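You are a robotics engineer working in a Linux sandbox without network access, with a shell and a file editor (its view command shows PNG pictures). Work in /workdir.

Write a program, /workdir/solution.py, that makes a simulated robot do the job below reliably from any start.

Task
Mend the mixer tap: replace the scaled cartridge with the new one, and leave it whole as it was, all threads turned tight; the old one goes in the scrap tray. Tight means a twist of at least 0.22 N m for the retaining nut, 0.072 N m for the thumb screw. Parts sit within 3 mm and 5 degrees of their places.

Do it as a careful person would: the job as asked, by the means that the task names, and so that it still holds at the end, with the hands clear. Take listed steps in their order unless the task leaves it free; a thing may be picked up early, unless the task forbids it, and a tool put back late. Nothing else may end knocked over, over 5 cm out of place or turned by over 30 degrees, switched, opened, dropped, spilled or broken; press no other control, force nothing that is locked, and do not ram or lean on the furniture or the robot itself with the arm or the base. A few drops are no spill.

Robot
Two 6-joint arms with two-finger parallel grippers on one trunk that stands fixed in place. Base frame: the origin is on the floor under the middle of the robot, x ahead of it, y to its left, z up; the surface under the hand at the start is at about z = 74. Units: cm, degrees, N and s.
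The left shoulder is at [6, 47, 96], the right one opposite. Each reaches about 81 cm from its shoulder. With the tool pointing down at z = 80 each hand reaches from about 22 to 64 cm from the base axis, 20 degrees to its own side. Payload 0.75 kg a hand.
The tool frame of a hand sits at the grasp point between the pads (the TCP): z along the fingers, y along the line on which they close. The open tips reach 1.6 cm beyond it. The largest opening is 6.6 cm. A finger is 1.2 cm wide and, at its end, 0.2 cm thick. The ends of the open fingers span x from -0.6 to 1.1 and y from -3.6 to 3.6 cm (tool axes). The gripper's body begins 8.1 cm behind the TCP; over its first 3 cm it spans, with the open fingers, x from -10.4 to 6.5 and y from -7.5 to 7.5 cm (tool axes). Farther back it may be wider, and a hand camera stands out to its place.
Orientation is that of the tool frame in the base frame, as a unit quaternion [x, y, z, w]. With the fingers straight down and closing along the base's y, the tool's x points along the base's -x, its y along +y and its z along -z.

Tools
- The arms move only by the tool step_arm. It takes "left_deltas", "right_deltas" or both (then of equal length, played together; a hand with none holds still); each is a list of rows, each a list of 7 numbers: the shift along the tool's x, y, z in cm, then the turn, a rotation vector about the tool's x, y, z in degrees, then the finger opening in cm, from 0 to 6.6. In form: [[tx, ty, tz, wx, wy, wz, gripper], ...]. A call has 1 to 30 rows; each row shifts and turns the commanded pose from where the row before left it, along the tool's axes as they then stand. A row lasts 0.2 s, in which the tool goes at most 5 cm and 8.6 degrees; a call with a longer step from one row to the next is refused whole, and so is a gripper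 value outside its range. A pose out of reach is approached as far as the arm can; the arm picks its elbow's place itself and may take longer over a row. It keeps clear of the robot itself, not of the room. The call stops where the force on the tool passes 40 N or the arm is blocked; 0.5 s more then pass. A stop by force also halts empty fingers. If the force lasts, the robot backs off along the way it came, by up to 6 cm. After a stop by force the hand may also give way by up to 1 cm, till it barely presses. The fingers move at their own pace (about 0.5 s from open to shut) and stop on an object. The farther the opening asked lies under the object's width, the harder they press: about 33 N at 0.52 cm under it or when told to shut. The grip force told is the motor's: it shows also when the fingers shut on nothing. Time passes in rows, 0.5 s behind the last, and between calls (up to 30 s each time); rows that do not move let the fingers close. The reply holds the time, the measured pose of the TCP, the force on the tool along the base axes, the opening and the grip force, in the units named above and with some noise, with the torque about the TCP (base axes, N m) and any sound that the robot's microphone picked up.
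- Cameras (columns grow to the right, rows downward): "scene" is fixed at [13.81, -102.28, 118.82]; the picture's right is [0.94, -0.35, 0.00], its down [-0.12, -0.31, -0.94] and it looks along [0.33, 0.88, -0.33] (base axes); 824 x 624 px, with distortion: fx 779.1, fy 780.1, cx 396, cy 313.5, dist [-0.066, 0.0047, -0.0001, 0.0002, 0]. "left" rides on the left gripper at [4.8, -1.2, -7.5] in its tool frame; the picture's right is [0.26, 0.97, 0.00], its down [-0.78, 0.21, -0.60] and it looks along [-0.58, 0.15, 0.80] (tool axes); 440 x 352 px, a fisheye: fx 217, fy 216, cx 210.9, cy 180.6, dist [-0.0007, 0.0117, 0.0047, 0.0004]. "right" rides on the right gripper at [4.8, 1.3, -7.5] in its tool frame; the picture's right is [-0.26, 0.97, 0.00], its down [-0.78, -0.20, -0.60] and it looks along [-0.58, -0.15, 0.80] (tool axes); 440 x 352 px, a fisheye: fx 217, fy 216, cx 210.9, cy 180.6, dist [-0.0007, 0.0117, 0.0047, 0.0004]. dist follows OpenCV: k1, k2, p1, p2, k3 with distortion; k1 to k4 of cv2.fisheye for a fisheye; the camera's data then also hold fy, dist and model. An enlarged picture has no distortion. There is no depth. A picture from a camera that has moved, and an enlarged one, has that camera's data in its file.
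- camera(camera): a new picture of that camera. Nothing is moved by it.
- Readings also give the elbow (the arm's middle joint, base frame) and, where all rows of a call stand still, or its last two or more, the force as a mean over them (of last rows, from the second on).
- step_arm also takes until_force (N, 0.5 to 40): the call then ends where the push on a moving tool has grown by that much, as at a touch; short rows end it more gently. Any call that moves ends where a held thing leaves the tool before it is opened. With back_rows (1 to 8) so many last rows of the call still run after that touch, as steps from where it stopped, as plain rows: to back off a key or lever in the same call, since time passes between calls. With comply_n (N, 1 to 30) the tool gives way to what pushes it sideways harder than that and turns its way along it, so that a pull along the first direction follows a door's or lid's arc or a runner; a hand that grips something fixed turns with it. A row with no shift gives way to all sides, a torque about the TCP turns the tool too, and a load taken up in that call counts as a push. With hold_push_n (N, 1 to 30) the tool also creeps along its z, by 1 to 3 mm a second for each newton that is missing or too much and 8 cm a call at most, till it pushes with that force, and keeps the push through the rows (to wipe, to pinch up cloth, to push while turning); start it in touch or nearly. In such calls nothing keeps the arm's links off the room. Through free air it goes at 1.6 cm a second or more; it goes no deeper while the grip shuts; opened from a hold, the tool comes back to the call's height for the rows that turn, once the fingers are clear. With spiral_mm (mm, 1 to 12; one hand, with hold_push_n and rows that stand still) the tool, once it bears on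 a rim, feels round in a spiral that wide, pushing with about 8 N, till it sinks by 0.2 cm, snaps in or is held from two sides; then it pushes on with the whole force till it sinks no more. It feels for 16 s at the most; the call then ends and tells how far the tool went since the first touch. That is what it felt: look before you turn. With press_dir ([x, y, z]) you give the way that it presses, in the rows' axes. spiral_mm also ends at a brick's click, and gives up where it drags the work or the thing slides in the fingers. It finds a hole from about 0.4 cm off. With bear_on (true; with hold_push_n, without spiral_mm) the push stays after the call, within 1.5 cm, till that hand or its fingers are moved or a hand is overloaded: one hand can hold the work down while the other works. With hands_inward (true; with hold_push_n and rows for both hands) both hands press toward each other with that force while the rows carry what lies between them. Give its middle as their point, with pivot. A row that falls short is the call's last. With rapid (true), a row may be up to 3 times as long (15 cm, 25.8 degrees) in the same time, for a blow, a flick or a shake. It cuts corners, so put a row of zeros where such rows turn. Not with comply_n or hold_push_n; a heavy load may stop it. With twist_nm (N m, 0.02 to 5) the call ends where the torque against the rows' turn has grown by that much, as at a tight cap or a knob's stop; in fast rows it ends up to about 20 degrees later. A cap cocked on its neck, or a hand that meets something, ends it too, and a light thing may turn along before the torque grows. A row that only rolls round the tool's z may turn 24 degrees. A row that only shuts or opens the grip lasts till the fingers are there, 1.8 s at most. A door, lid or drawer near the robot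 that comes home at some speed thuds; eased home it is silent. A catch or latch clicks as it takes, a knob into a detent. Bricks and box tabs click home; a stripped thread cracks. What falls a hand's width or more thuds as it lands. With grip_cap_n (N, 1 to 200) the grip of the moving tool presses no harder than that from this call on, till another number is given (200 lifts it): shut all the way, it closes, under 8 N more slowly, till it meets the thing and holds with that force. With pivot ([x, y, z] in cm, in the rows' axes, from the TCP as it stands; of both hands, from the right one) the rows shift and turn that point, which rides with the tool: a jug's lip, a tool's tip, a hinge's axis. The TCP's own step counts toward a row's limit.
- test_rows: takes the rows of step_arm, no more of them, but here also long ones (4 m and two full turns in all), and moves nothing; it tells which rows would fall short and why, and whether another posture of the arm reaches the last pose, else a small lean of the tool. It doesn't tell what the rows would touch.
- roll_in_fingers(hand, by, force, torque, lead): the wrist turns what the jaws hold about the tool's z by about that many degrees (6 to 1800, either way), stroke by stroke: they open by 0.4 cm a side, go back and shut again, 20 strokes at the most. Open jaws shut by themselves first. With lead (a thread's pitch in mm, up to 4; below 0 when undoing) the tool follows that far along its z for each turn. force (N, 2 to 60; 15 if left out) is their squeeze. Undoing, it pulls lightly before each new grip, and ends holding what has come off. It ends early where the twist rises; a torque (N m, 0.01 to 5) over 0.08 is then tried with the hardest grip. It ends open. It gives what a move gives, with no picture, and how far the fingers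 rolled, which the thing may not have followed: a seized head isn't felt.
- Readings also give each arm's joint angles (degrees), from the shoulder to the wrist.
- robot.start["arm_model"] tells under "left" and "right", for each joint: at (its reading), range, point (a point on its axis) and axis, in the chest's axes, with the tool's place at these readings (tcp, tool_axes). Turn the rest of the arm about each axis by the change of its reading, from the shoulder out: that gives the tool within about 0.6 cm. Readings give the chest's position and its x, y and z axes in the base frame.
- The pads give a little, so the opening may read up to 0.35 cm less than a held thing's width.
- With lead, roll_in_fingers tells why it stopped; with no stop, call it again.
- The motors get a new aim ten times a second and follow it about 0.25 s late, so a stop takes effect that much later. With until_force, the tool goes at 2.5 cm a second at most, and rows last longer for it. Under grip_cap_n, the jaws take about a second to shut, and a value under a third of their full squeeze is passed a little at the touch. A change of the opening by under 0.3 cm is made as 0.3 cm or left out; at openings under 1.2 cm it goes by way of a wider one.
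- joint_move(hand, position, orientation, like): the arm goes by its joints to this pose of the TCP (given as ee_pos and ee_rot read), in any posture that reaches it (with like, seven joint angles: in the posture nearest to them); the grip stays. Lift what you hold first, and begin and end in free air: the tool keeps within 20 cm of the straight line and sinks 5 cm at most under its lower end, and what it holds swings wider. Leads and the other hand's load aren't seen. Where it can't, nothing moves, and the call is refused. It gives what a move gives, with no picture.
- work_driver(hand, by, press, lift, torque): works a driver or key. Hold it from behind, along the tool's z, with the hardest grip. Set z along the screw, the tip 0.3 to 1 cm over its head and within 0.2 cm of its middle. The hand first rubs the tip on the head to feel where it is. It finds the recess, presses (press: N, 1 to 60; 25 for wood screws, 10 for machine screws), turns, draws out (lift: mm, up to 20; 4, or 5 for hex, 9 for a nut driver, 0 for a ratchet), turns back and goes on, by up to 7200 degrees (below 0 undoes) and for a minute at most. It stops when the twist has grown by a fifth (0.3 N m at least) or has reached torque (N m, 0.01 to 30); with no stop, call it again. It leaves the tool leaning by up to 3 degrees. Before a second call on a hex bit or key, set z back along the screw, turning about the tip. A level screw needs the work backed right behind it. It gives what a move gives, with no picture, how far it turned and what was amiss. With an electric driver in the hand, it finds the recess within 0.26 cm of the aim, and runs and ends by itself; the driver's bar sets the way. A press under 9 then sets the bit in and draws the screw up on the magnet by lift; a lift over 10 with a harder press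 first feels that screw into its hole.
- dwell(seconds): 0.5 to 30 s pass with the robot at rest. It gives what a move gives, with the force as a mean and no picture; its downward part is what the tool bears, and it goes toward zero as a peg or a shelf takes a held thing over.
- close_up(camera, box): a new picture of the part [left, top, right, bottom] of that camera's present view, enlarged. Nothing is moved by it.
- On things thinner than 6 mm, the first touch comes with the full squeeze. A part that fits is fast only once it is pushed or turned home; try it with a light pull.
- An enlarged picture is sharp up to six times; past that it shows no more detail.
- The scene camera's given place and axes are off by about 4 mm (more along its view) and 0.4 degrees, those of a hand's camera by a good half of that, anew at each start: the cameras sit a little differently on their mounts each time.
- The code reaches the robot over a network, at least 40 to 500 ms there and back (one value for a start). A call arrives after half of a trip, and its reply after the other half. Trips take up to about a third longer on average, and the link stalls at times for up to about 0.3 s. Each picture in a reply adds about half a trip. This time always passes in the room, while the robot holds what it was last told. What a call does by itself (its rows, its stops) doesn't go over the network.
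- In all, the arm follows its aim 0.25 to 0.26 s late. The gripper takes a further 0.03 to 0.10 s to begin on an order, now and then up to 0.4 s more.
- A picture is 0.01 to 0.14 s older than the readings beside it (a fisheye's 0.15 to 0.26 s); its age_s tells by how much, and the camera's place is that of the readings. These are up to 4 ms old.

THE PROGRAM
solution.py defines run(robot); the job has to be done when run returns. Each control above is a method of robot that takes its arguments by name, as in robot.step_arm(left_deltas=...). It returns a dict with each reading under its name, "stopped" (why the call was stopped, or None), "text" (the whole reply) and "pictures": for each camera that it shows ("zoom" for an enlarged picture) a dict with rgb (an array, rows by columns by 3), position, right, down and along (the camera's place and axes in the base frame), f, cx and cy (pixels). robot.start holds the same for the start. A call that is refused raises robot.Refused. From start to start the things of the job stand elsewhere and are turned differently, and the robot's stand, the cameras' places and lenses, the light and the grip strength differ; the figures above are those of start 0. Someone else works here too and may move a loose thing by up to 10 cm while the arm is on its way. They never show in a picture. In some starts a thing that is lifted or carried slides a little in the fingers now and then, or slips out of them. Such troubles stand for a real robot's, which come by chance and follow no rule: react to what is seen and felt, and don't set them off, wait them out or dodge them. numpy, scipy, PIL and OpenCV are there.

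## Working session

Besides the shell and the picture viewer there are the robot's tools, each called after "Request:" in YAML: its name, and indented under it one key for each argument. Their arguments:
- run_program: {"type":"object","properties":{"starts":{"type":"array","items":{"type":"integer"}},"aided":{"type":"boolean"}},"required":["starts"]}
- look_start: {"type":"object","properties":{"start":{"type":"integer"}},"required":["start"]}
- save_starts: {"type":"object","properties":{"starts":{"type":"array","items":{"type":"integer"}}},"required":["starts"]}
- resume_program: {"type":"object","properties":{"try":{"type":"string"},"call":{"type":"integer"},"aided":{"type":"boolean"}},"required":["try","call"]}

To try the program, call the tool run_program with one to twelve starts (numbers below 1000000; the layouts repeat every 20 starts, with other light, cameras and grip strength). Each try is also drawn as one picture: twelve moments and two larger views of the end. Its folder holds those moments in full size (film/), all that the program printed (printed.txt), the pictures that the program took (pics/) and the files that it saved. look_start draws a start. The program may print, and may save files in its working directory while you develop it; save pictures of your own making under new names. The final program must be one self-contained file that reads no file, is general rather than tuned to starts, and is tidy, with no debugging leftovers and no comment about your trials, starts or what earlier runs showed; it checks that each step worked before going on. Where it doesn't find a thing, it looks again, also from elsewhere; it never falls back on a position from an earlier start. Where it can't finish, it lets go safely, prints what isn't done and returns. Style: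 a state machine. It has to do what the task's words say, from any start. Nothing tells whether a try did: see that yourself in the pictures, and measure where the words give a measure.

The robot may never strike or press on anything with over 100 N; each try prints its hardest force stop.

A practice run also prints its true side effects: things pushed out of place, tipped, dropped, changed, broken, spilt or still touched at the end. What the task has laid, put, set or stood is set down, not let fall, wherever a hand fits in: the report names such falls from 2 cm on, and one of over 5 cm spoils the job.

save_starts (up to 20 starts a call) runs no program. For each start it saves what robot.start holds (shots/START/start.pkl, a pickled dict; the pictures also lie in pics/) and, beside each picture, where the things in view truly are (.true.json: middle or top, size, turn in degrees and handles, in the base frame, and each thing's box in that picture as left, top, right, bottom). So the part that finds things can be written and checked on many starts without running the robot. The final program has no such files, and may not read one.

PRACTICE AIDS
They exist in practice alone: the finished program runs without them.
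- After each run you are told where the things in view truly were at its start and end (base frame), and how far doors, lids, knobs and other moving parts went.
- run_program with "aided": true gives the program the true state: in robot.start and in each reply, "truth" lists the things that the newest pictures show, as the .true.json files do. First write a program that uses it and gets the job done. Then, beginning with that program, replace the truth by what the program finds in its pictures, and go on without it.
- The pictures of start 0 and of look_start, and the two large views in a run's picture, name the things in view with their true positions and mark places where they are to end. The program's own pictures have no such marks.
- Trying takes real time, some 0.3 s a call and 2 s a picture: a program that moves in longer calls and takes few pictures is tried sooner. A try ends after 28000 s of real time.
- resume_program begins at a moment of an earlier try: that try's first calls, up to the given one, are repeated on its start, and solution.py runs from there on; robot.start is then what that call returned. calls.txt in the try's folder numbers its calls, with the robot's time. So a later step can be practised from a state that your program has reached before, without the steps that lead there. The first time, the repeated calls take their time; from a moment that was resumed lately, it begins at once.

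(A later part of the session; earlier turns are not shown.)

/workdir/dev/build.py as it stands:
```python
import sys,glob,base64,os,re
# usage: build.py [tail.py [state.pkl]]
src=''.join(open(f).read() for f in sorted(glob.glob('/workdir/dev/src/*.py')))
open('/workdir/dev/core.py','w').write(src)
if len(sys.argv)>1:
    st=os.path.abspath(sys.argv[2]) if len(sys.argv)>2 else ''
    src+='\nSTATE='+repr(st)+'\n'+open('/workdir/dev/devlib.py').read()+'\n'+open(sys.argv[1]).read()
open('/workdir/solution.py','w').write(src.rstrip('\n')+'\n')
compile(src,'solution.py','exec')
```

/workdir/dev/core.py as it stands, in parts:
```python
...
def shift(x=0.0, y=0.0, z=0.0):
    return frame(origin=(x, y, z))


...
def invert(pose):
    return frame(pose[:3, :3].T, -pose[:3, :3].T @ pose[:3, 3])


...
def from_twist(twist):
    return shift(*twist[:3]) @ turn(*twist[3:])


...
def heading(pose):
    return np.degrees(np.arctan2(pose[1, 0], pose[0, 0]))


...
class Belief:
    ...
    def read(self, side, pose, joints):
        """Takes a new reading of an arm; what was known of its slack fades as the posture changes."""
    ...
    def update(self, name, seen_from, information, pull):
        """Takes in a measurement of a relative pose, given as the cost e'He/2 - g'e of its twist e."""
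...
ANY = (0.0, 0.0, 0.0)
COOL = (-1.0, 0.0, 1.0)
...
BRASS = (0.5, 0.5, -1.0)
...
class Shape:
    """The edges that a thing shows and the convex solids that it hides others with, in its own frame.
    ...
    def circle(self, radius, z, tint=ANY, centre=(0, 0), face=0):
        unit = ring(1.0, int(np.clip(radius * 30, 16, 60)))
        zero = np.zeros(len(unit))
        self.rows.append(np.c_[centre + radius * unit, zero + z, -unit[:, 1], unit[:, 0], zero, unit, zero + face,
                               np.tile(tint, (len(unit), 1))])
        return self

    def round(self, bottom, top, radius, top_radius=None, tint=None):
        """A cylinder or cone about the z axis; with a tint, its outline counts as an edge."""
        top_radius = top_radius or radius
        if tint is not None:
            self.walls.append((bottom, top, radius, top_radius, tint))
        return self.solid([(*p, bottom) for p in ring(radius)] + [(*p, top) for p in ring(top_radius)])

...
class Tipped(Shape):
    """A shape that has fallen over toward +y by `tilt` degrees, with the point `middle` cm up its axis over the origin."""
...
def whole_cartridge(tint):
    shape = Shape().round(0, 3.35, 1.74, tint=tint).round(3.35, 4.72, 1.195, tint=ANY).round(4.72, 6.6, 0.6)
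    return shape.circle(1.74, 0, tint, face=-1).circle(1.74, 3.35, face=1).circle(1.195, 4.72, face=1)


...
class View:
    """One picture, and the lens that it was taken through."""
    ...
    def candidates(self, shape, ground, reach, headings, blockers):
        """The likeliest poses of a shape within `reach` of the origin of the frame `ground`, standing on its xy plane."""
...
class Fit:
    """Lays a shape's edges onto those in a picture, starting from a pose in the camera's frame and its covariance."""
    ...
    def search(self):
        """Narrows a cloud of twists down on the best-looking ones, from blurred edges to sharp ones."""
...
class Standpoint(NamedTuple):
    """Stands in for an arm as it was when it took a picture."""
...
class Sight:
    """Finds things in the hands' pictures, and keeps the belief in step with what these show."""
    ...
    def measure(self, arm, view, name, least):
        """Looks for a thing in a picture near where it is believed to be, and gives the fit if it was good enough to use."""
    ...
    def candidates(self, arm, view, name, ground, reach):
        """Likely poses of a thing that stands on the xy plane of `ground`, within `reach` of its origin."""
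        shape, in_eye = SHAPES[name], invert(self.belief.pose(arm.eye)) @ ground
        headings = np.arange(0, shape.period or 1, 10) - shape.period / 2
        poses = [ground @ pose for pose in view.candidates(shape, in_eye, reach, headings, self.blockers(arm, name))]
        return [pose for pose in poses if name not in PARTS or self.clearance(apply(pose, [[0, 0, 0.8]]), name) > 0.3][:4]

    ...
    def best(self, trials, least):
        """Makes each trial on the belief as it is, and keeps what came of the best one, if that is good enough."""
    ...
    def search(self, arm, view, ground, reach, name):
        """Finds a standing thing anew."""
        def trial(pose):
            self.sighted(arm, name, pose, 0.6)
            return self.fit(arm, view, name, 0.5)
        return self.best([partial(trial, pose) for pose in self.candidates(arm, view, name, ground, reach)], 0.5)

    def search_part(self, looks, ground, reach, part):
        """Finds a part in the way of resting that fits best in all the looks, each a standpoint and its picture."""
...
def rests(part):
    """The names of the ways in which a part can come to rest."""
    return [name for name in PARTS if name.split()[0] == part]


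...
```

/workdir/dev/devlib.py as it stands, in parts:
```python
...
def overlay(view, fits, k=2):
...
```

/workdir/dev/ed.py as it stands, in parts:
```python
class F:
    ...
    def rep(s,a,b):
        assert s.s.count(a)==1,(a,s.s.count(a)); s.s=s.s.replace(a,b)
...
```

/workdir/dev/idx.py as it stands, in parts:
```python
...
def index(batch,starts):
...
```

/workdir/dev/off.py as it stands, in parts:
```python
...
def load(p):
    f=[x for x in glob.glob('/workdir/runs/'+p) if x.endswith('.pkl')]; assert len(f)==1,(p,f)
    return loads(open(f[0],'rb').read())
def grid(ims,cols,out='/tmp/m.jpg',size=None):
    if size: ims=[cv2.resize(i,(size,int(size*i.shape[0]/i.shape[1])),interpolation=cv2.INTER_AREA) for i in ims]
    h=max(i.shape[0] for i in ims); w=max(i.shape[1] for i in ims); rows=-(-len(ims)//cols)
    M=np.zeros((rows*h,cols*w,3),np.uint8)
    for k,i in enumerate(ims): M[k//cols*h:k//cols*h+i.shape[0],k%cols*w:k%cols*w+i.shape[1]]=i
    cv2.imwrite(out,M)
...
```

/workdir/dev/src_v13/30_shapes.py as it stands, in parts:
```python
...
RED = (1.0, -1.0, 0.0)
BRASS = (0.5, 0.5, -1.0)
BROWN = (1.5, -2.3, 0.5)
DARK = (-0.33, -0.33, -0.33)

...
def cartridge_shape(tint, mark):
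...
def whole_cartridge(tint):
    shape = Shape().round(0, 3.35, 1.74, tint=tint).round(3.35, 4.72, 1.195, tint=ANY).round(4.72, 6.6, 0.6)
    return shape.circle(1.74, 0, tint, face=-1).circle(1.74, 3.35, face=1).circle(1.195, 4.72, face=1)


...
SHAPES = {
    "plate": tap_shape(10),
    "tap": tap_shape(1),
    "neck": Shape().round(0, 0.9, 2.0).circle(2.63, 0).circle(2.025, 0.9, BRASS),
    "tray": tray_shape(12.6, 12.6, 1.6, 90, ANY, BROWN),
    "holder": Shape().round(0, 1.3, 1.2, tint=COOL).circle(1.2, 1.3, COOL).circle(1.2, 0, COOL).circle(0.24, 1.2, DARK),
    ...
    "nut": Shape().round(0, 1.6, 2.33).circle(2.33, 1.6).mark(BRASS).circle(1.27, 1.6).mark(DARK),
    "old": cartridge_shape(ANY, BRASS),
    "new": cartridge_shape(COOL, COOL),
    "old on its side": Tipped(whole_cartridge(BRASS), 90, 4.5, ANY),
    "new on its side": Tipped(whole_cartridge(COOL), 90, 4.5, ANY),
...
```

View /tmp/m.jpg

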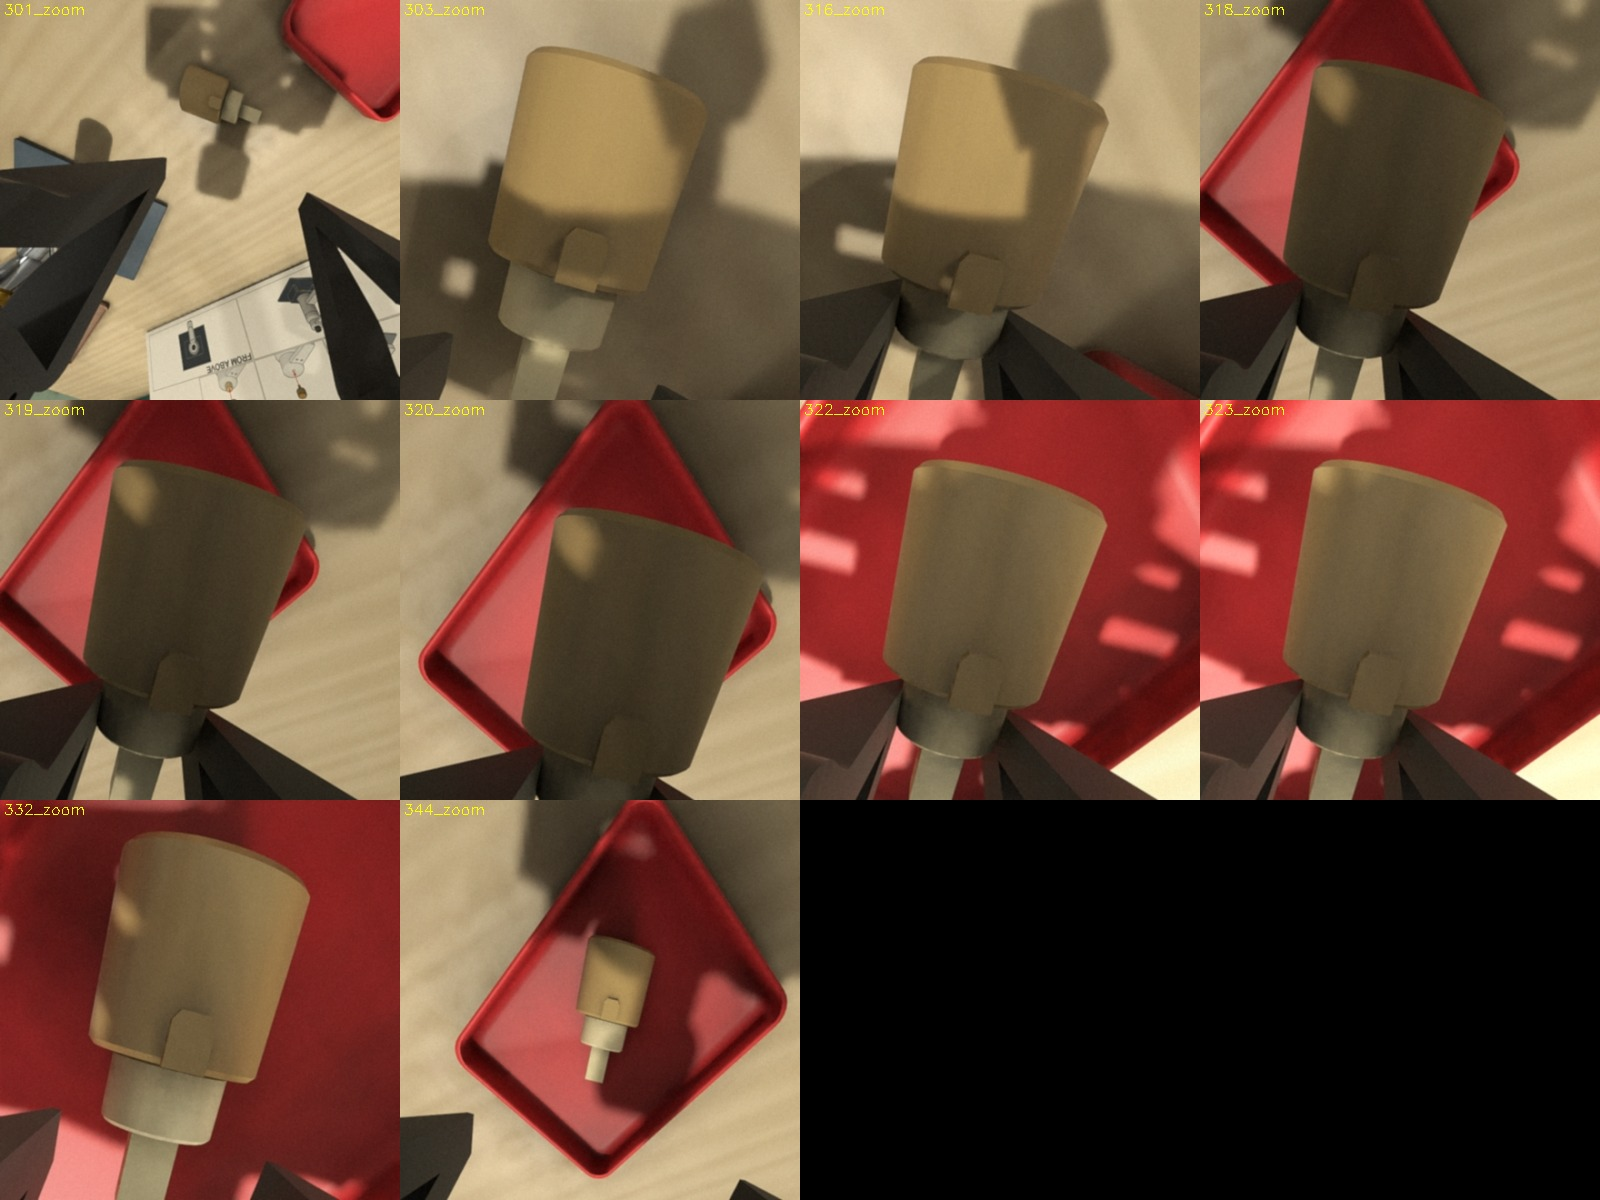

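```bash
cd /workdir; python3 dev/build.py; cat > /tmp/t132.py <<'E'
exec(open('/workdir/dev/off.py').read())
import json
np.set_printoptions(precision=2,suppress=True,linewidth=200)
D='/workdir/runs/037_start132/pics/'
def view(n):
    j=json.load(open(D+n+'.json')); j['rgb']=cv2.imread(D+n+'.png')[:,:,::-1].copy(); return View(j)
names=sorted(f[:-4] for f in os.listdir(D) if f.endswith('zoom.png') and (285<=int(f[:3])<=303 or 330<=int(f[:3])<=375))
ims=[]
for n in names:
    v=view(n); out=[]
    ray=v.pose[:3,:3]@np.r_[(v.size/2-v.centre)/v.focus,1]; p=v.pose[:3,3]+ray*(75-v.pose[2,3])/ray[2]
    ground=invert(v.pose)@shift(p[0],p[1],74.2)
    for label,tint in (('BRASS',BRASS),('YELLOW',(0,1.,-1.)),('mix',(.15,.85,-1.)),('ANY',ANY)):
        S=Tipped(whole_cartridge(tint),90,4.5,ANY); best=None
        for pose in v.candidates(S,ground,10,np.arange(0,360,10)-180,[])[:4]:
            f=Fit(v,S,ground@pose,np.diag(np.square([.6,.6,.6,6,6,5])),[])
            if best is None or f.score>best.score: best=f
        out.append('%s %.2f'%(label,best.share if best else 0))
        if label=='YELLOW' and best: ims.append(overlay(v,[best],1))
    print(n,out,flush=True)
grid(ims,4,size=400)
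E
python3 /tmp/t132.py
```

```text
290_zoom ['BRASS 0.73', 'YELLOW 0.69', 'mix 0.71', 'ANY 0.40']
294_zoom ['BRASS 0.84', 'YELLOW 0.83', 'mix 0.84', 'ANY 0.82']
296_zoom ['BRASS 0.74', 'YELLOW 0.71', 'mix 0.72', 'ANY 0.41']
301_zoom ['BRASS 0.47', 'YELLOW 0.42', 'mix 0.45', 'ANY 0.32']
303_zoom ['BRASS 0.60', 'YELLOW 0.57', 'mix 0.58', 'ANY 0.66']
332_zoom ['BRASS 0.37', 'YELLOW 0.73', 'mix 0.65', 'ANY 0.77']
344_zoom ['BRASS 0.30', 'YELLOW 0.74', 'mix 0.73', 'ANY 0.75']
347_zoom ['BRASS 0.35', 'YELLOW 0.62', 'mix 0.60', 'ANY 0.66']
351_zoom ['BRASS 0.30', 'YELLOW 0.26', 'mix 0.17', 'ANY 0.29']
354_zoom ['BRASS 0.38', 'YELLOW 0.36', 'mix 0.11', 'ANY 0.24']
357_zoom ['BRASS 0.63', 'YELLOW 0.62', 'mix 0.65', 'ANY 0.50']
361_zoom ['BRASS 0.53', 'YELLOW 0.69', 'mix 0.60', 'ANY 0.80']
363_zoom ['BRASS 0.35', 'YELLOW 0.60', 'mix 0.53', 'ANY 0.69']
365_zoom ['BRASS 0.35', 'YELLOW 0.63', 'mix 0.68', 'ANY 0.81']
368_zoom ['BRASS 0.75', 'YELLOW 0.84', 'mix 0.85', 'ANY 0.31']
370_zoom ['BRASS 0.22', 'YELLOW 0.58', 'mix 0.59', 'ANY 0.84']
373_zoom ['BRASS 0.63', 'YELLOW 0.65', 'mix 0.65', 'ANY 0.63']
```

View /tmp/m.jpg

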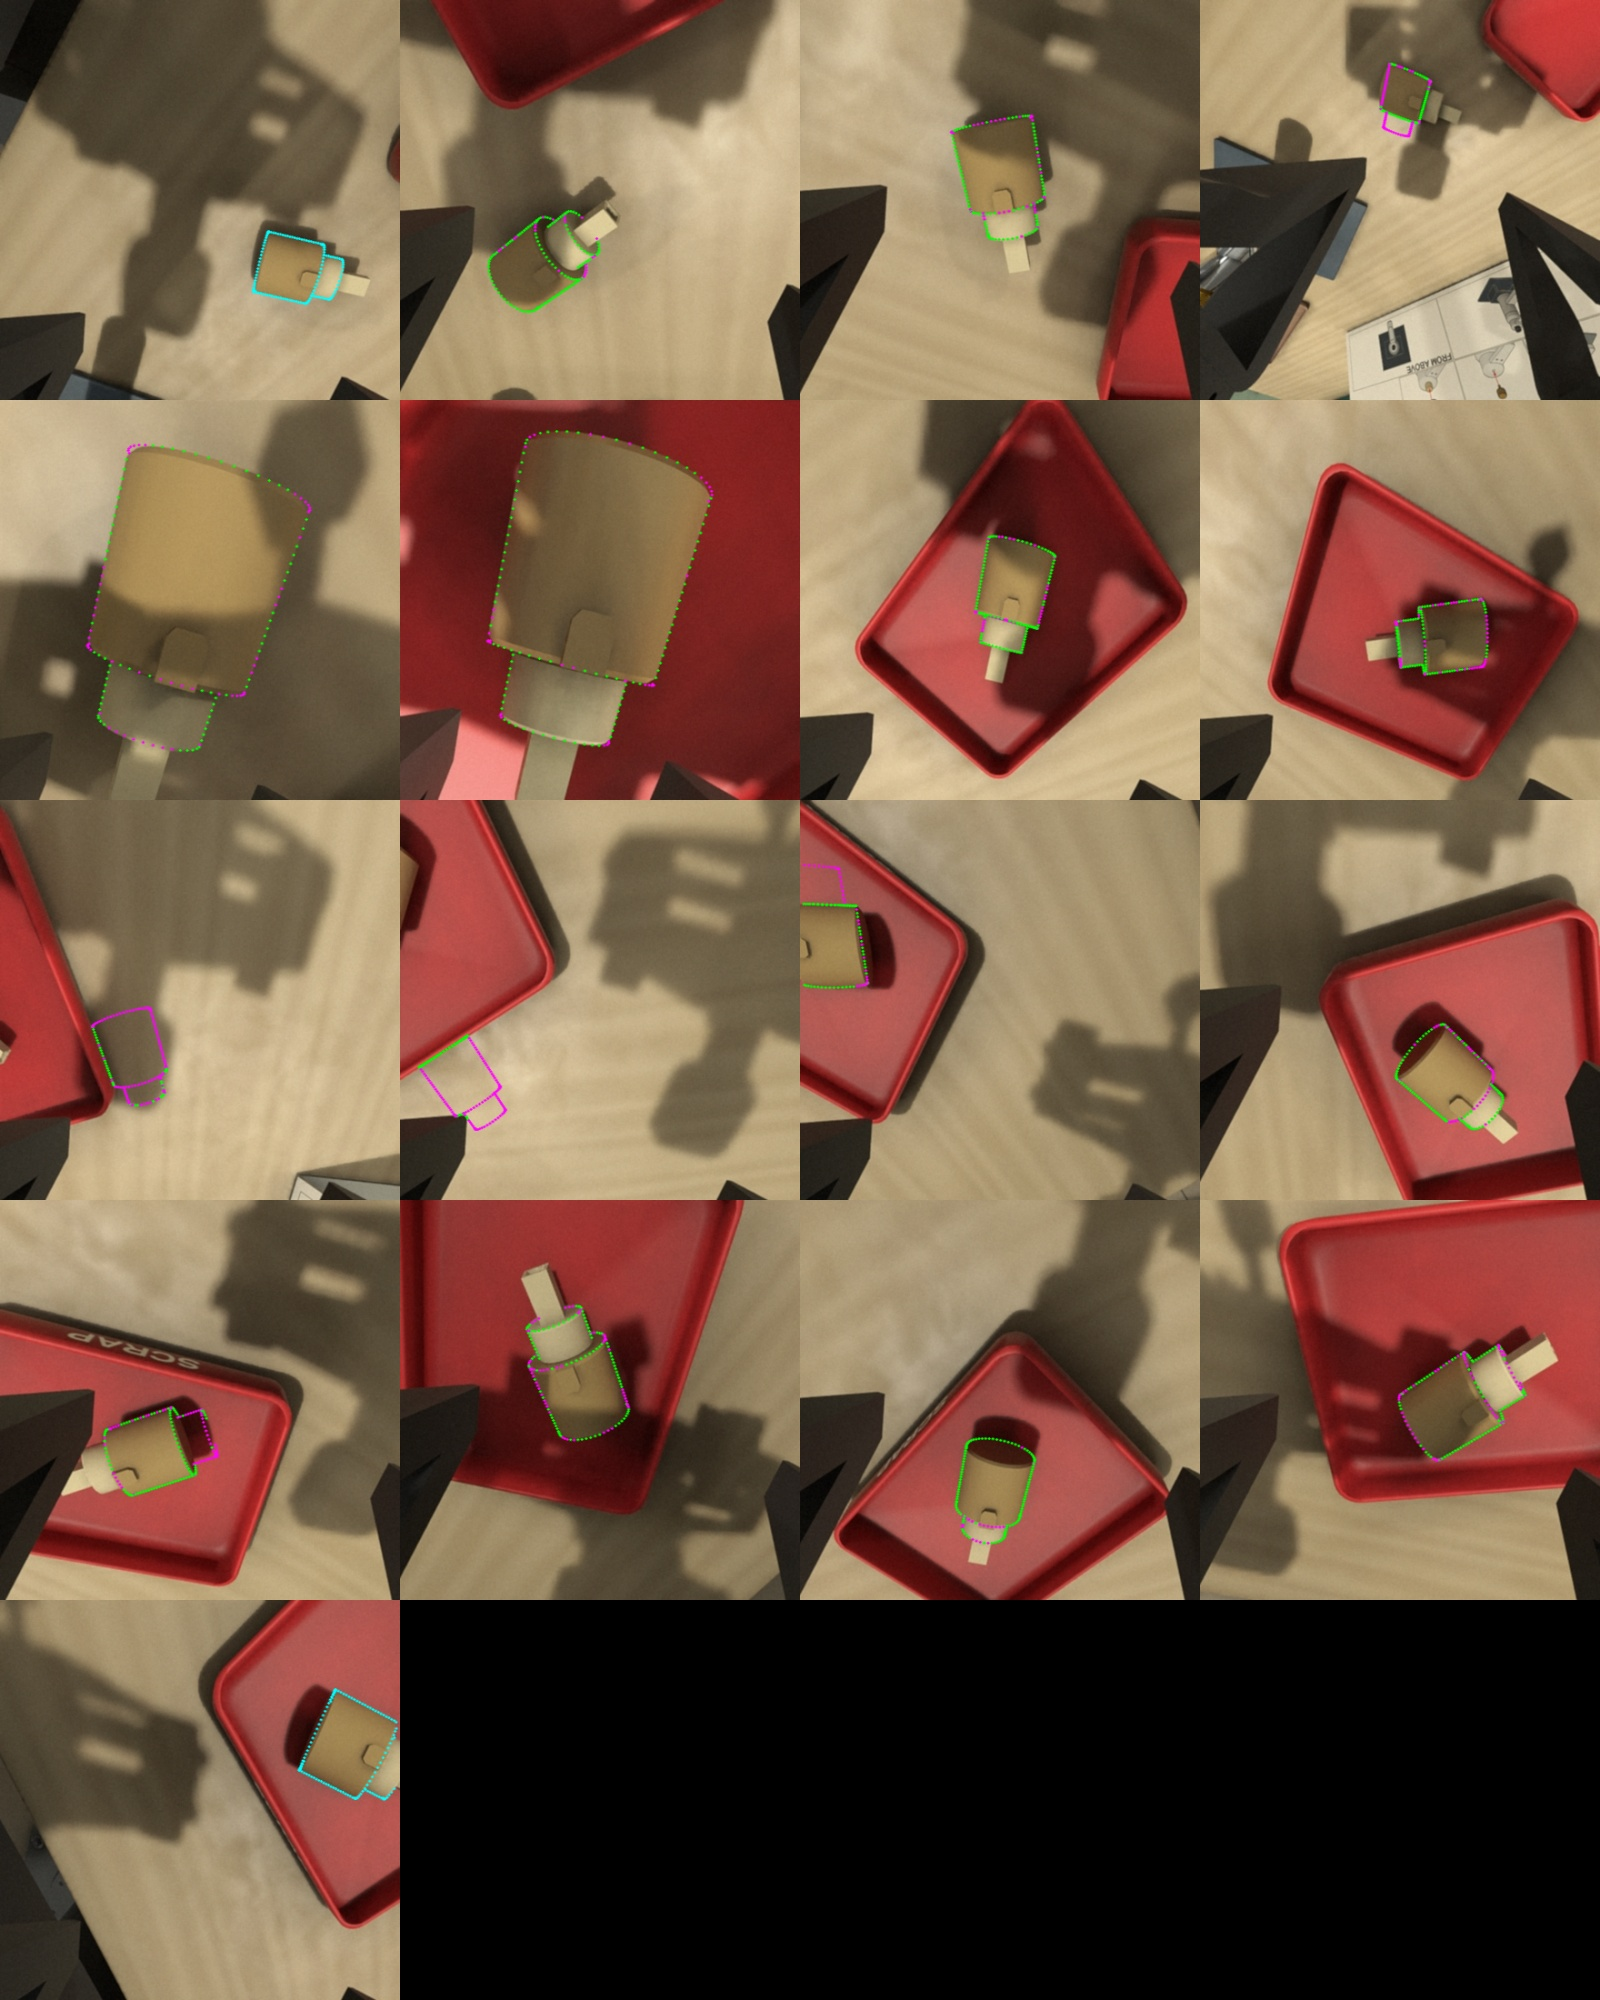

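```bash
cd /workdir; cat > /tmp/t132b.py <<'E'
exec(open('/workdir/dev/off.py').read())
import json
np.set_printoptions(precision=2,suppress=True,linewidth=200)
D='/workdir/runs/037_start132/pics/'
def view(n):
    j=json.load(open(D+n+'.json')); j['rgb']=cv2.imread(D+n+'.png')[:,:,::-1].copy(); return View(j)
Y=(0,1.,-1.)
def make(tint=Y,R=1.74,c=0.0,rb=1.74,top=3.35,rt=1.74,rn=1.195,hn=4.72,rnt=1.195,c2=None):
    s=Shape().round(c,top,R,tint=tint).round(3.35,4.72,rn,tint=ANY).round(4.72,6.6,0.6)
    if c: s.round(0,c,rb,R)
    s.circle(rb,0,tint,face=-1).circle(rt,3.35,face=1).circle(rnt,hn,face=1)
    return Tipped(s,90,4.5,ANY)
items=[]
for n in (290,294,296,303,332,344,347,361,365,368,370):
    v=view('%d_zoom'%n)
    ray=v.pose[:3,:3]@np.r_[(v.size/2-v.centre)/v.focus,1]; p=v.pose[:3,3]+ray*(75-v.pose[2,3])/ray[2]
    ground=invert(v.pose)@shift(p[0],p[1],74.2); S=make()
    best=max((Fit(v,S,ground@pose,np.diag(np.square([.6,.6,.6,6,6,5])),[]) for pose in v.candidates(S,ground,10,np.arange(0,360,10)-180,[])[:4]),key=lambda f:f.score)
    items.append((v,best.pose@from_twist(best.twist)))
C=np.diag(np.square([.15,.15,.15,2,2,2]))
def ev(**k):
    fits=[Fit(v,make(**k),P,C,[]) for v,P in items]; s=np.array([f.share for f in fits]); print(k,s,'%.3f'%s.mean(),flush=True); return fits
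ev(); ev(tint=ANY)
for c,rb in ((.1,1.64),(.15,1.6),(.2,1.6),(.15,1.66),(.1,1.7)): ev(c=c,rb=rb)
for k in (dict(R=1.7),dict(R=1.77),dict(rt=1.68),dict(rt=1.62),dict(rnt=1.12),dict(rn=1.17),dict(hn=4.65),dict(hn=4.78)): ev(c=.12,rb=1.63,**k)
fits=ev(c=.12,rb=1.63)
grid([overlay(v,[f],1) for (v,P),f in zip(items,fits)][1:7],3,size=600)
E
python3 /tmp/t132b.py
```

```text
{} [0.71 0.84 0.7  0.56 0.73 0.76 0.62 0.7  0.65 0.82 0.58] 0.697
{'tint': (0.0, 0.0, 0.0)} [0.74 0.81 0.74 0.71 0.76 0.77 0.72 0.81 0.82 0.8  0.81] 0.771
{'c': 0.1, 'rb': 1.64} [0.73 0.87 0.71 0.62 0.65 0.78 0.67 0.73 0.61 0.87 0.75] 0.727
{'c': 0.15, 'rb': 1.6} [0.7  0.85 0.73 0.62 0.65 0.78 0.66 0.65 0.63 0.86 0.75] 0.716
{'c': 0.2, 'rb': 1.6} [0.7  0.83 0.7  0.63 0.65 0.8  0.65 0.67 0.65 0.86 0.76] 0.718
{'c': 0.15, 'rb': 1.66} [0.73 0.85 0.71 0.61 0.71 0.78 0.66 0.71 0.64 0.86 0.75] 0.727
{'c': 0.1, 'rb': 1.7} [0.72 0.84 0.72 0.6  0.68 0.75 0.63 0.71 0.65 0.86 0.76] 0.720
{'c': 0.12, 'rb': 1.63, 'R': 1.7} [0.65 0.8  0.65 0.62 0.79 0.76 0.67 0.67 0.7  0.83 0.57] 0.702
{'c': 0.12, 'rb': 1.63, 'R': 1.77} [0.74 0.79 0.67 0.53 0.63 0.74 0.68 0.72 0.64 0.86 0.58] 0.690
{'c': 0.12, 'rb': 1.63, 'rt': 1.68} [0.75 0.86 0.71 0.63 0.66 0.81 0.7  0.78 0.68 0.86 0.8 ] 0.749
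{'c': 0.12, 'rb': 1.63, 'rt': 1.62} [0.72 0.78 0.74 0.61 0.69 0.81 0.74 0.76 0.69 0.89 0.81] 0.750
{'c': 0.12, 'rb': 1.63, 'rnt': 1.12} [0.69 0.8  0.64 0.6  0.65 0.79 0.68 0.63 0.65 0.85 0.79] 0.706
{'c': 0.12, 'rb': 1.63, 'rn': 1.17} [0.72 0.83 0.7  0.56 0.58 0.8  0.65 0.74 0.65 0.87 0.78] 0.716
{'c': 0.12, 'rb': 1.63, 'hn': 4.65} [0.67 0.81 0.62 0.6  0.67 0.71 0.61 0.67 0.65 0.83 0.69] 0.684
{'c': 0.12, 'rb': 1.63, 'hn': 4.78} [0.71 0.85 0.73 0.67 0.66 0.74 0.68 0.77 0.71 0.87 0.71] 0.736
{'c': 0.12, 'rb': 1.63} [0.72 0.86 0.72 0.63 0.64 0.77 0.66 0.67 0.66 0.87 0.76] 0.723
```

View /tmp/m.jpg

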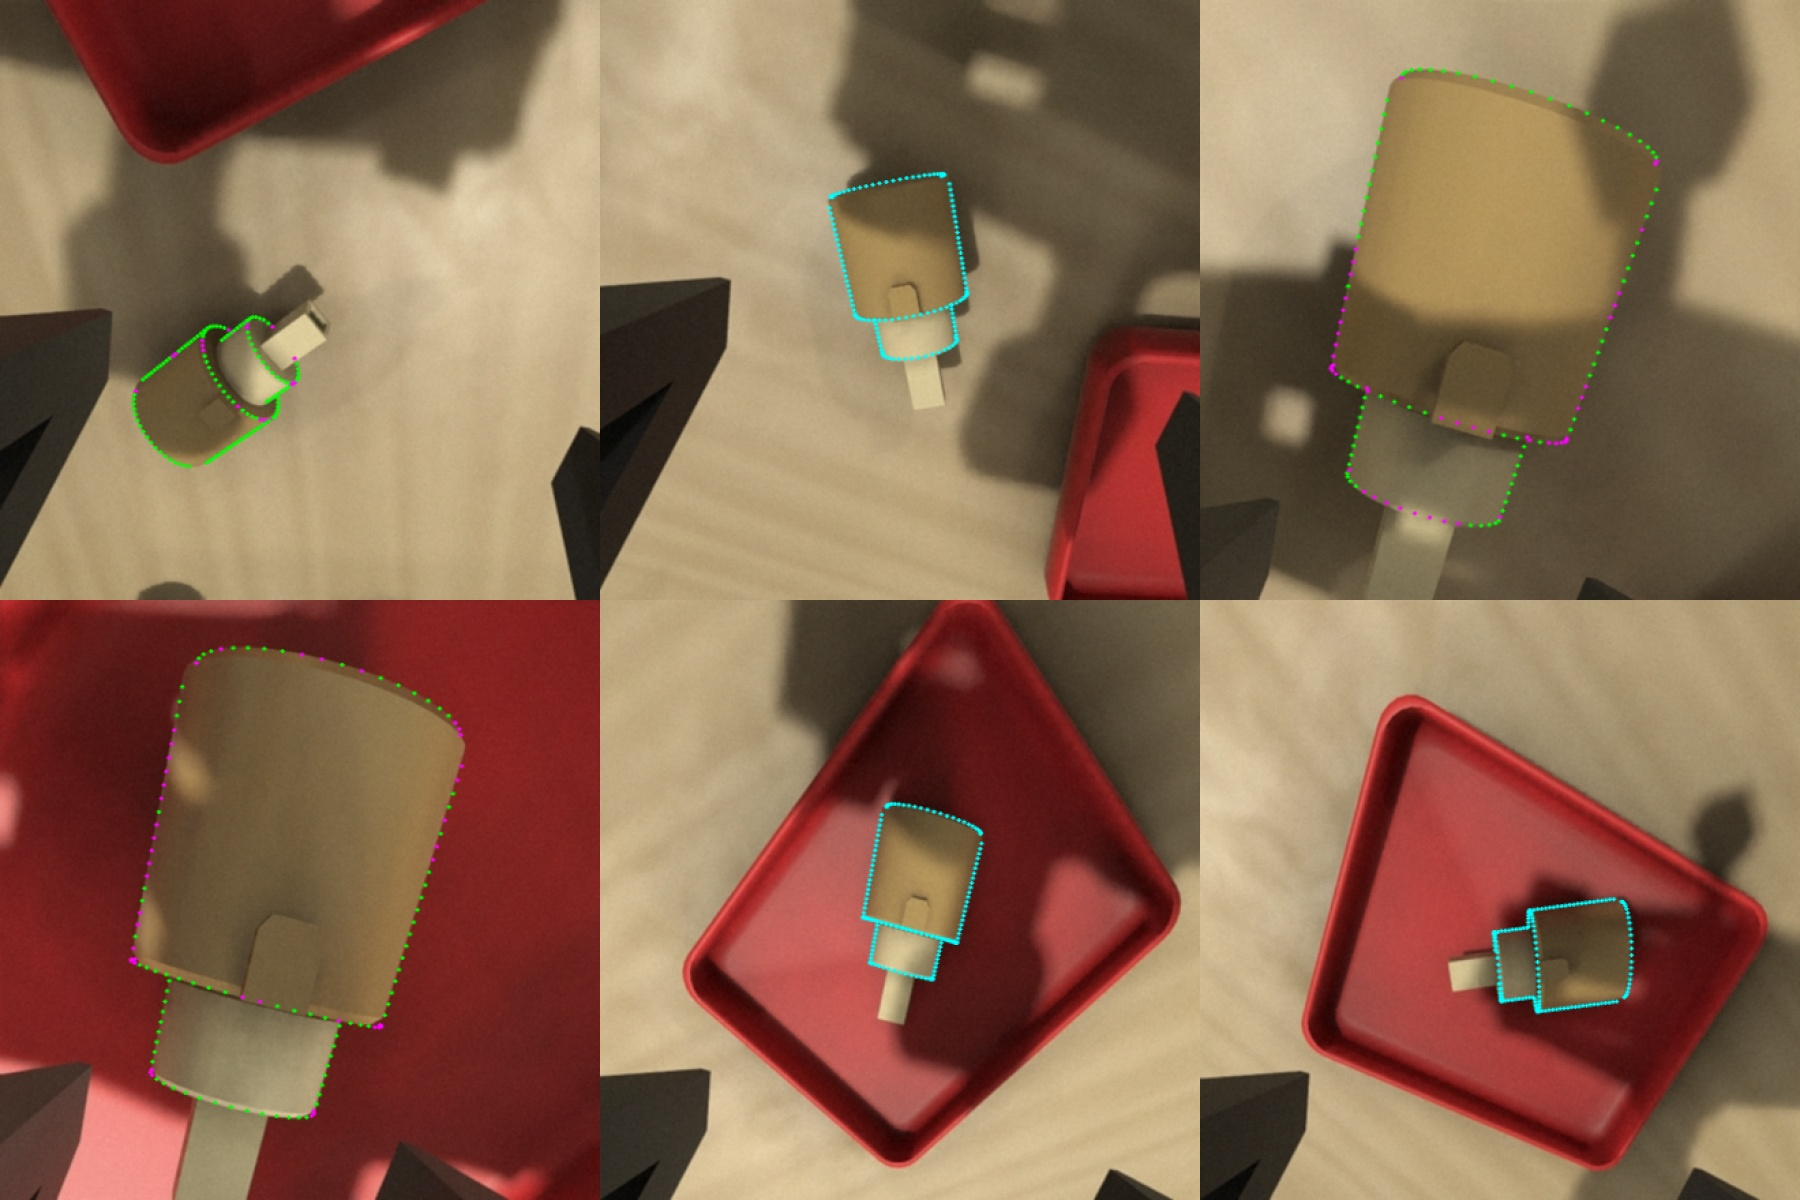

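```bash
cd /workdir; python3 - <<'E'
s=open('/tmp/t132b.py').read()
s=s[:s.index("ev(); ev(tint=ANY)")]
s=s.replace("def make(tint=Y,R=1.74,c=0.0,rb=1.74,top=3.35,rt=1.74,rn=1.195,hn=4.72,rnt=1.195,c2=None):","def make(tint=Y,R=1.74,c=0.1,rb=1.64,top=3.35,rt=1.66,rn=1.195,hn=4.78,rnt=1.195,zt=3.35):").replace("circle(rt,3.35,face=1)","circle(rt,zt,face=1)").replace(".round(3.35,4.72,rn,tint=ANY)",".round(3.35,hn-.03,rn,tint=ANY)")
s+='''
def sc(**k): return np.array([[Fit(v,make(tint=t,**k),P,C,[]).share for v,P in items] for t in (Y,ANY)])
p=dict(R=1.74,rb=1.64,rt=1.66,rn=1.195,hn=4.78,rnt=1.195,zt=3.35); best=sc(**p).mean()
for it in range(2):
    for k in p:
        for d in (.03,-.03):
            while True:
                q={**p,k:round(p[k]+d/(1+it),3)}; r=sc(**q).mean()
                if r>best+.002: best,p=r,q
                else: break
    print(p,best,flush=True)
print(sc(**p))
'''
open('/tmp/t132c.py','w').write(s)
E
time python3 /tmp/t132c.py
```

```text
{'R': 1.77, 'rb': 1.67, 'rt': 1.66, 'rn': 1.225, 'hn': 4.78, 'rnt': 1.195, 'zt': 3.32} 0.7955977895073751
{'R': 1.77, 'rb': 1.655, 'rt': 1.66, 'rn': 1.21, 'hn': 4.78, 'rnt': 1.18, 'zt': 3.32} 0.8112789155206902
[[0.76 0.82 0.72 0.7  0.71 0.61 0.72 0.83 0.75 0.89 0.85]
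 [0.82 0.91 0.79 0.86 0.81 0.8  0.85 0.92 0.95 0.85 0.92]]
real	2m35.784s
user	2m1.651s
sys	0m33.852s
```

```bash
cd /workdir/dev; cp -r src src_v13b; python3 - <<'E'
from ed import F
with F('src/30_shapes.py') as f:
    f.rep("BRASS = (0.5, 0.5, -1.0)\n","BRASS = (0.5, 0.5, -1.0)\nYELLOW = (0.0, 1.0, -1.0)\n")
    f.rep('''    shape = Shape().round(0, 3.35, 1.74, tint=tint).round(3.35, 4.72, 1.195, tint=ANY).round(4.72, 6.6, 0.6)
    return shape.circle(1.74, 0, tint, face=-1).circle(1.74, 3.35, face=1).circle(1.195, 4.72, face=1)
''','''    shape = Shape().round(0, 0.1, 1.66, 1.76).round(0.1, 3.32, 1.76, tint=tint).round(3.32, 4.75, 1.21, tint=ANY)
    return shape.round(4.75, 6.6, 0.6).circle(1.66, 0, tint, face=-1).circle(1.66, 3.32, face=1).circle(1.18, 4.78, face=1)
''')
    f.rep('"old": cartridge_shape(ANY, BRASS),','"old": cartridge_shape(ANY, YELLOW),')
    f.rep('Tipped(whole_cartridge(BRASS), 90, 4.5, ANY)','Tipped(whole_cartridge(ANY), 90, 4.5, YELLOW)')
E
cd /workdir; python3 dev/build.py
cat > /tmp/t132d.py <<'E'
exec(open('/workdir/dev/off.py').read())
import json
np.set_printoptions(precision=2,suppress=True,linewidth=200)
D='/workdir/runs/037_start132/pics/'
def view(n):
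    j=json.load(open(D+n+'.json')); j['rgb']=cv2.imread(D+n+'.png')[:,:,::-1].copy(); return View(j)
names=sorted(f[:-4] for f in os.listdir(D) if f.endswith('zoom.png') and (285<=int(f[:3])<=303 or 330<=int(f[:3])<=375))
ims=[]
for n in names:
    v=view(n); out=[]
    ray=v.pose[:3,:3]@np.r_[(v.size/2-v.centre)/v.focus,1]; p=v.pose[:3,3]+ray*(75-v.pose[2,3])/ray[2]
    ground=invert(v.pose)@shift(p[0],p[1],74.2)
    for label in ('old on its side','old'):
        S=SHAPES[label]; fits=[Fit(v,S,ground@pose,np.diag(np.square([.6,.6,.6,6,6,5])),[]) for pose in v.candidates(S,ground,10,np.arange(0,S.period,10)-S.period/2,[])[:4]]
        out.append('%s %s'%(label,' '.join('%.2f'%f.share for f in fits)))
    print(n,out,flush=True)
E
python3 /tmp/t132d.py; grep -l "" /dev/null; grep -n "fit old on its side OK\|fit new on its side OK" runs/*/log.txt | awk -F: '{print $1}' | uniq -c
```

```text
290_zoom ['old on its side 0.71 0.52 0.52 0.52', 'old 0.33 0.20 0.26 0.26']
294_zoom ['old on its side 0.84 0.65 0.34 0.31', 'old ']
296_zoom ['old on its side 0.49 0.68 0.45 0.50', 'old 0.25 0.18 0.22']
301_zoom ['old on its side 0.61 0.80 0.25 0.17', 'old ']
303_zoom ['old on its side 0.80 0.33 0.24 0.11', 'old 0.06 0.14 0.19 0.17']
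332_zoom ['old on its side 0.80 0.82 0.19 0.45', 'old 0.09 0.13 0.12 0.17']
344_zoom ['old on its side 0.68 0.51 0.65 0.43', 'old 0.30 0.28 0.35 0.27']
347_zoom ['old on its side 0.81 0.45 0.62 0.61', 'old 0.21 0.27 0.23 0.16']
351_zoom ['old on its side 0.21 0.19 0.23 0.18', 'old ']
354_zoom ['old on its side 0.17 0.32 0.36 0.25', 'old ']
357_zoom ['old on its side 0.61 0.48 0.53 0.55', 'old 0.16 0.18 0.22 0.15']
361_zoom ['old on its side 0.91 0.61 0.61 0.51', 'old 0.28 0.21 0.18 0.26']
363_zoom ['old on its side 0.88 0.64 0.40 0.50', 'old 0.19 0.25 0.25 0.18']
365_zoom ['old on its side 0.84 0.41 0.35 0.43', 'old 0.21 0.30 0.38 0.38']
368_zoom ['old on its side 0.86 0.62 0.62 0.31', 'old 0.20 0.27 0.20 0.29']
370_zoom ['old on its side 0.68 0.58 0.53 0.59', 'old 0.27 0.22 0.20 0.26']
373_zoom ['old on its side 0.73 0.66 0.54 0.60', 'old 0.33 0.22 0.25 0.26']
      6 runs/030_start69/log.txt
      1 runs/031_start62/log.txt
     10 runs/031_start63/log.txt
     10 runs/031_start66/log.txt
     18 runs/031_start69/log.txt
     15 runs/031_start71/log.txt
     10 runs/031_start72/log.txt
      9 runs/031_start73/log.txt
      9 runs/031_start75/log.txt
     18 runs/031_start77/log.txt
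      5 runs/033_start86/log.txt
```

```bash
cd /workdir; cat > /tmp/t132e.py <<'E'
exec(open('/workdir/dev/off.py').read())
import re,sys
np.set_printoptions(precision=2,suppress=True,linewidth=200)
def oldwhole(tint):
    shape = Shape().round(0, 3.35, 1.74, tint=tint).round(3.35, 4.72, 1.195, tint=ANY).round(4.72, 6.6, 0.6)
    return shape.circle(1.74, 0, tint, face=-1).circle(1.74, 3.35, face=1).circle(1.195, 4.72, face=1)
NEW=dict(SHAPES); OLD=dict(SHAPES); OLD['old on its side']=Tipped(oldwhole(BRASS),90,4.5,ANY); OLD['new on its side']=Tipped(oldwhole(COOL),90,4.5,ANY); OLD['old']=cartridge_shape(ANY,BRASS)
todo=[]
for f in sorted(glob.glob('/workdir/runs/03[0-8]*/log.txt')):
    seen={}
    for l in open(f):
        m=re.match(r'\[(\d+) \d+s\]\s+fit ((?:old|new)(?: on its side)?) OK.*share ([\d.]+)',l)
        if m: seen.setdefault(int(m[1]),[]).append((float(m[3]),m[2]))
    txt=open(f).read()
    for n,v in seen.items():
        if re.search(r'\[%d \d+s\]\s+fit (old|new) on its side'%n,txt): todo.append((f[14:-8],n,max(v)))
print(len(todo))
for run,n,(share,name) in todo[int(sys.argv[1])::4][:16]:
    out=[]
    for S in (OLD,NEW):
        SHAPES.update(S)
        try: d=load(f'{run}/{n:03d}.pkl')
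        except Exception as e: out.append('none'); continue
        s=Sight(d['belief']); s.things=set(d['things']); arm=Standpoint(d['side'],d['side']+' eye',d['width']); part=name.split()[0]
        if name in s.things:
            f=s.measure(arm,d['view'],name,.3); out.append('track %.2f'%(f.share if f else 0)); continue
        v=d['view']; P=s.belief.pose(arm.eye); ray=P[:3,:3]@np.r_[(v.size/2-v.centre)/v.focus,1]; p=P[:3,3]+ray*(75.5-P[2,3])/ray[2]
        ok=s.search_part([(arm,v)],shift(p[0],p[1],74.2),10,part)
        nm=next((x for x in rests(part) if x in s.things),None)
        if nm: f=s.measure(arm,v,nm,.3); out.append('search %s %.2f %s %.0f'%(nm,f.share if f else 0,s.belief.pose(nm)[:2,3],heading(s.belief.pose(nm))))
        else: out.append('search none')
    print(run,n,name,share,out,flush=True)
E
for i in 0 1 2 3; do OMP_NUM_THREADS=1 python3 /tmp/t132e.py $i > /tmp/o$i.txt 2>&1 & done; wait; cat /tmp/o?.txt | sort
```

```text
030_start66 188 new 0.81 ['search none', 'search none']
030_start66 194 new 0.64 ['search none', 'search none']
030_start66 221 new 0.84 ['search new 0.85 [ 45.47 -50.99] 74', 'search new 0.85 [ 45.47 -50.99] 74']
030_start66 298 new 0.63 ['search none', 'search none']
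030_start66 300 new 0.65 ['search none', 'search none']
030_start68 42 new 0.83 ['search new 0.83 [ 44.02 -30.19] -61', 'search new 0.83 [ 44.02 -30.19] -61']
030_start68 44 new 0.7 ['search new 0.81 [ 44.08 -30.22] -61', 'search new 0.81 [ 44.08 -30.22] -61']
030_start69 45 new on its side 0.7 ['search none', 'search none']
030_start69 47 new on its side 0.63 ['search new on its side 0.70 [ 46.57 -31.73] -162', 'search new on its side 0.75 [ 46.6  -31.63] -162']
030_start69 51 new on its side 0.67 ['track 0.67', 'track 0.69']
030_start69 53 new on its side 0.91 ['track 0.91', 'track 0.88']
030_start69 62 new on its side 0.96 ['track 0.96', 'track 0.97']
030_start69 75 new 0.82 ['search new 0.82 [ 43.53 -48.24] 28', 'search new 0.82 [ 43.53 -48.24] 28']
030_start69 77 new 0.83 ['search new 0.83 [ 43.52 -48.22] 28', 'search new 0.83 [ 43.52 -48.22] 28']
030_start70 44 new 0.86 ['search new 0.86 [ 48.3  -40.11] -78', 'search new 0.86 [ 48.3  -40.11] -78']
030_start70 46 new 0.88 ['search new 0.89 [ 48.27 -40.06] -79', 'search new 0.89 [ 48.27 -40.06] -79']
031_start62 712 old 0.65 ['search old 0.82 [33.74 -4.48] 63', 'search old 0.82 [33.74 -4.48] 63']
031_start62 716 old 0.72 ['search old 0.88 [33.28 -4.46] 62', 'search old 0.88 [33.28 -4.46] 62']
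031_start63 553 old on its side 0.51 ['search old on its side 0.70 [33.87 10.2 ] 33', 'search old on its side 0.83 [33.82 10.39] 32']
031_start63 568 old on its side 0.68 ['search old on its side 0.77 [33.81 10.46] 33', 'search old on its side 0.84 [33.73 10.47] 33']
031_start63 574 old on its side 0.64 ['search old on its side 0.83 [34.16 10.83] 33', 'search old on its side 0.83 [34.16 10.98] 33']
031_start63 576 old on its side 0.76 ['search old on its side 0.69 [34.16 10.51] 33', 'search old on its side 0.80 [34.19 10.48] 33']
031_start63 582 old on its side 0.63 ['track 0.62', 'track 0.72']
031_start63 592 old on its side 0.71 ['track 0.70', 'track 0.77']
031_start63 594 old on its side 0.67 ['track 0.64', 'track 0.66']
031_start63 597 old on its side 0.68 ['track 0.54', 'track 0.70']
031_start63 605 old on its side 0.61 ['track 0.57', 'track 0.67']
031_start66 479 old on its side 0.82 ['search old on its side 0.73 [35.09  5.89] -59', 'search old on its side 0.78 [35.22  5.72] -59']
031_start66 485 old on its side 0.5 ['search old on its side 0.62 [35.45  6.61] -57', 'search old on its side 0.69 [35.42  6.58] -57']
031_start66 487 old on its side 0.88 ['search old on its side 0.86 [35.1  6. ] -57', 'search old on its side 0.84 [35.12  5.83] -59']
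031_start66 493 old on its side 0.61 ['track 0.65', 'track 0.69']
031_start66 495 old on its side 0.66 ['track 0.70', 'track 0.67']
031_start66 506 old on its side 0.67 ['track 0.76', 'track 0.66']
031_start66 508 old on its side 0.71 ['track 0.75', 'track 0.70']
031_start66 511 old on its side 0.7 ['track 0.69', 'track 0.71']
031_start66 522 old on its side 0.66 ['track 0.59', 'track 0.70']
031_start69 350 old on its side 0.5 ['search none', 'search none']
031_start69 354 old 0.41 ['search none', 'search none']
031_start69 360 old on its side 0.52 ['search none', 'search none']
031_start69 391 old on its side 0.5 ['search none', 'search none']
031_start69 43 new on its side 0.75 ['search new on its side 0.76 [ 36.05 -25.46] 52', 'search new on its side 0.79 [ 36.18 -25.54] 52']
031_start69 47 new on its side 0.7 ['search new on its side 0.69 [ 35.87 -25.22] 54', 'search none']
031_start69 479 old on its side 0.47 ['search none', 'search none']
031_start69 496 old 0.5 ['search none', 'search none']
031_start69 51 new on its side 0.79 ['track 0.82', 'track 0.82']
031_start69 53 new on its side 0.86 ['track 0.86', 'track 0.84']
031_start69 65 new on its side 0.82 ['track 0.82', 'track 0.75']
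031_start69 67 new on its side 0.81 ['track 0.81', 'track 0.74']
031_start69 79 new on its side 0.81 ['track 0.81', 'track 0.79']
031_start69 81 new on its side 0.86 ['track 0.86', 'track 0.75']
031_start69 93 new on its side 0.82 ['track 0.82', 'track 0.76']
031_start69 95 new on its side 0.84 ['track 0.84', 'track 0.66']
031_start71 189 new on its side 0.6 ['search none', 'search none']
031_start71 729 old on its side 0.82 ['search old on its side 0.77 [41.32 -7.16] -59', 'search old on its side 0.80 [41.24 -6.62] -59']
031_start71 733 old on its side 0.75 ['search old on its side 0.69 [42.25 -6.58] -59', 'search old on its side 0.88 [42.2 -6.6] -59']
031_start71 739 old on its side 0.74 ['track 0.68', 'track 0.84']
031_start71 752 old on its side 0.62 ['track 0.62', 'track 0.71']
031_start71 754 old on its side 0.67 ['track 0.64', 'track 0.82']
031_start71 767 old on its side 0.78 ['track 0.58', 'track 0.89']
031_start71 772 old on its side 0.74 ['track 0.53', 'track 0.81']
031_start71 784 old on its side 0.63 ['track 0.54', 'track 0.62']
031_start71 786 old on its side 0.73 ['track 0.47', 'track 0.78']
031_start71 789 old on its side 0.74 ['track 0.00', 'track 0.79']
031_start71 798 old on its side 0.72 ['track 0.43', 'track 0.83']
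134
134
134
134
```

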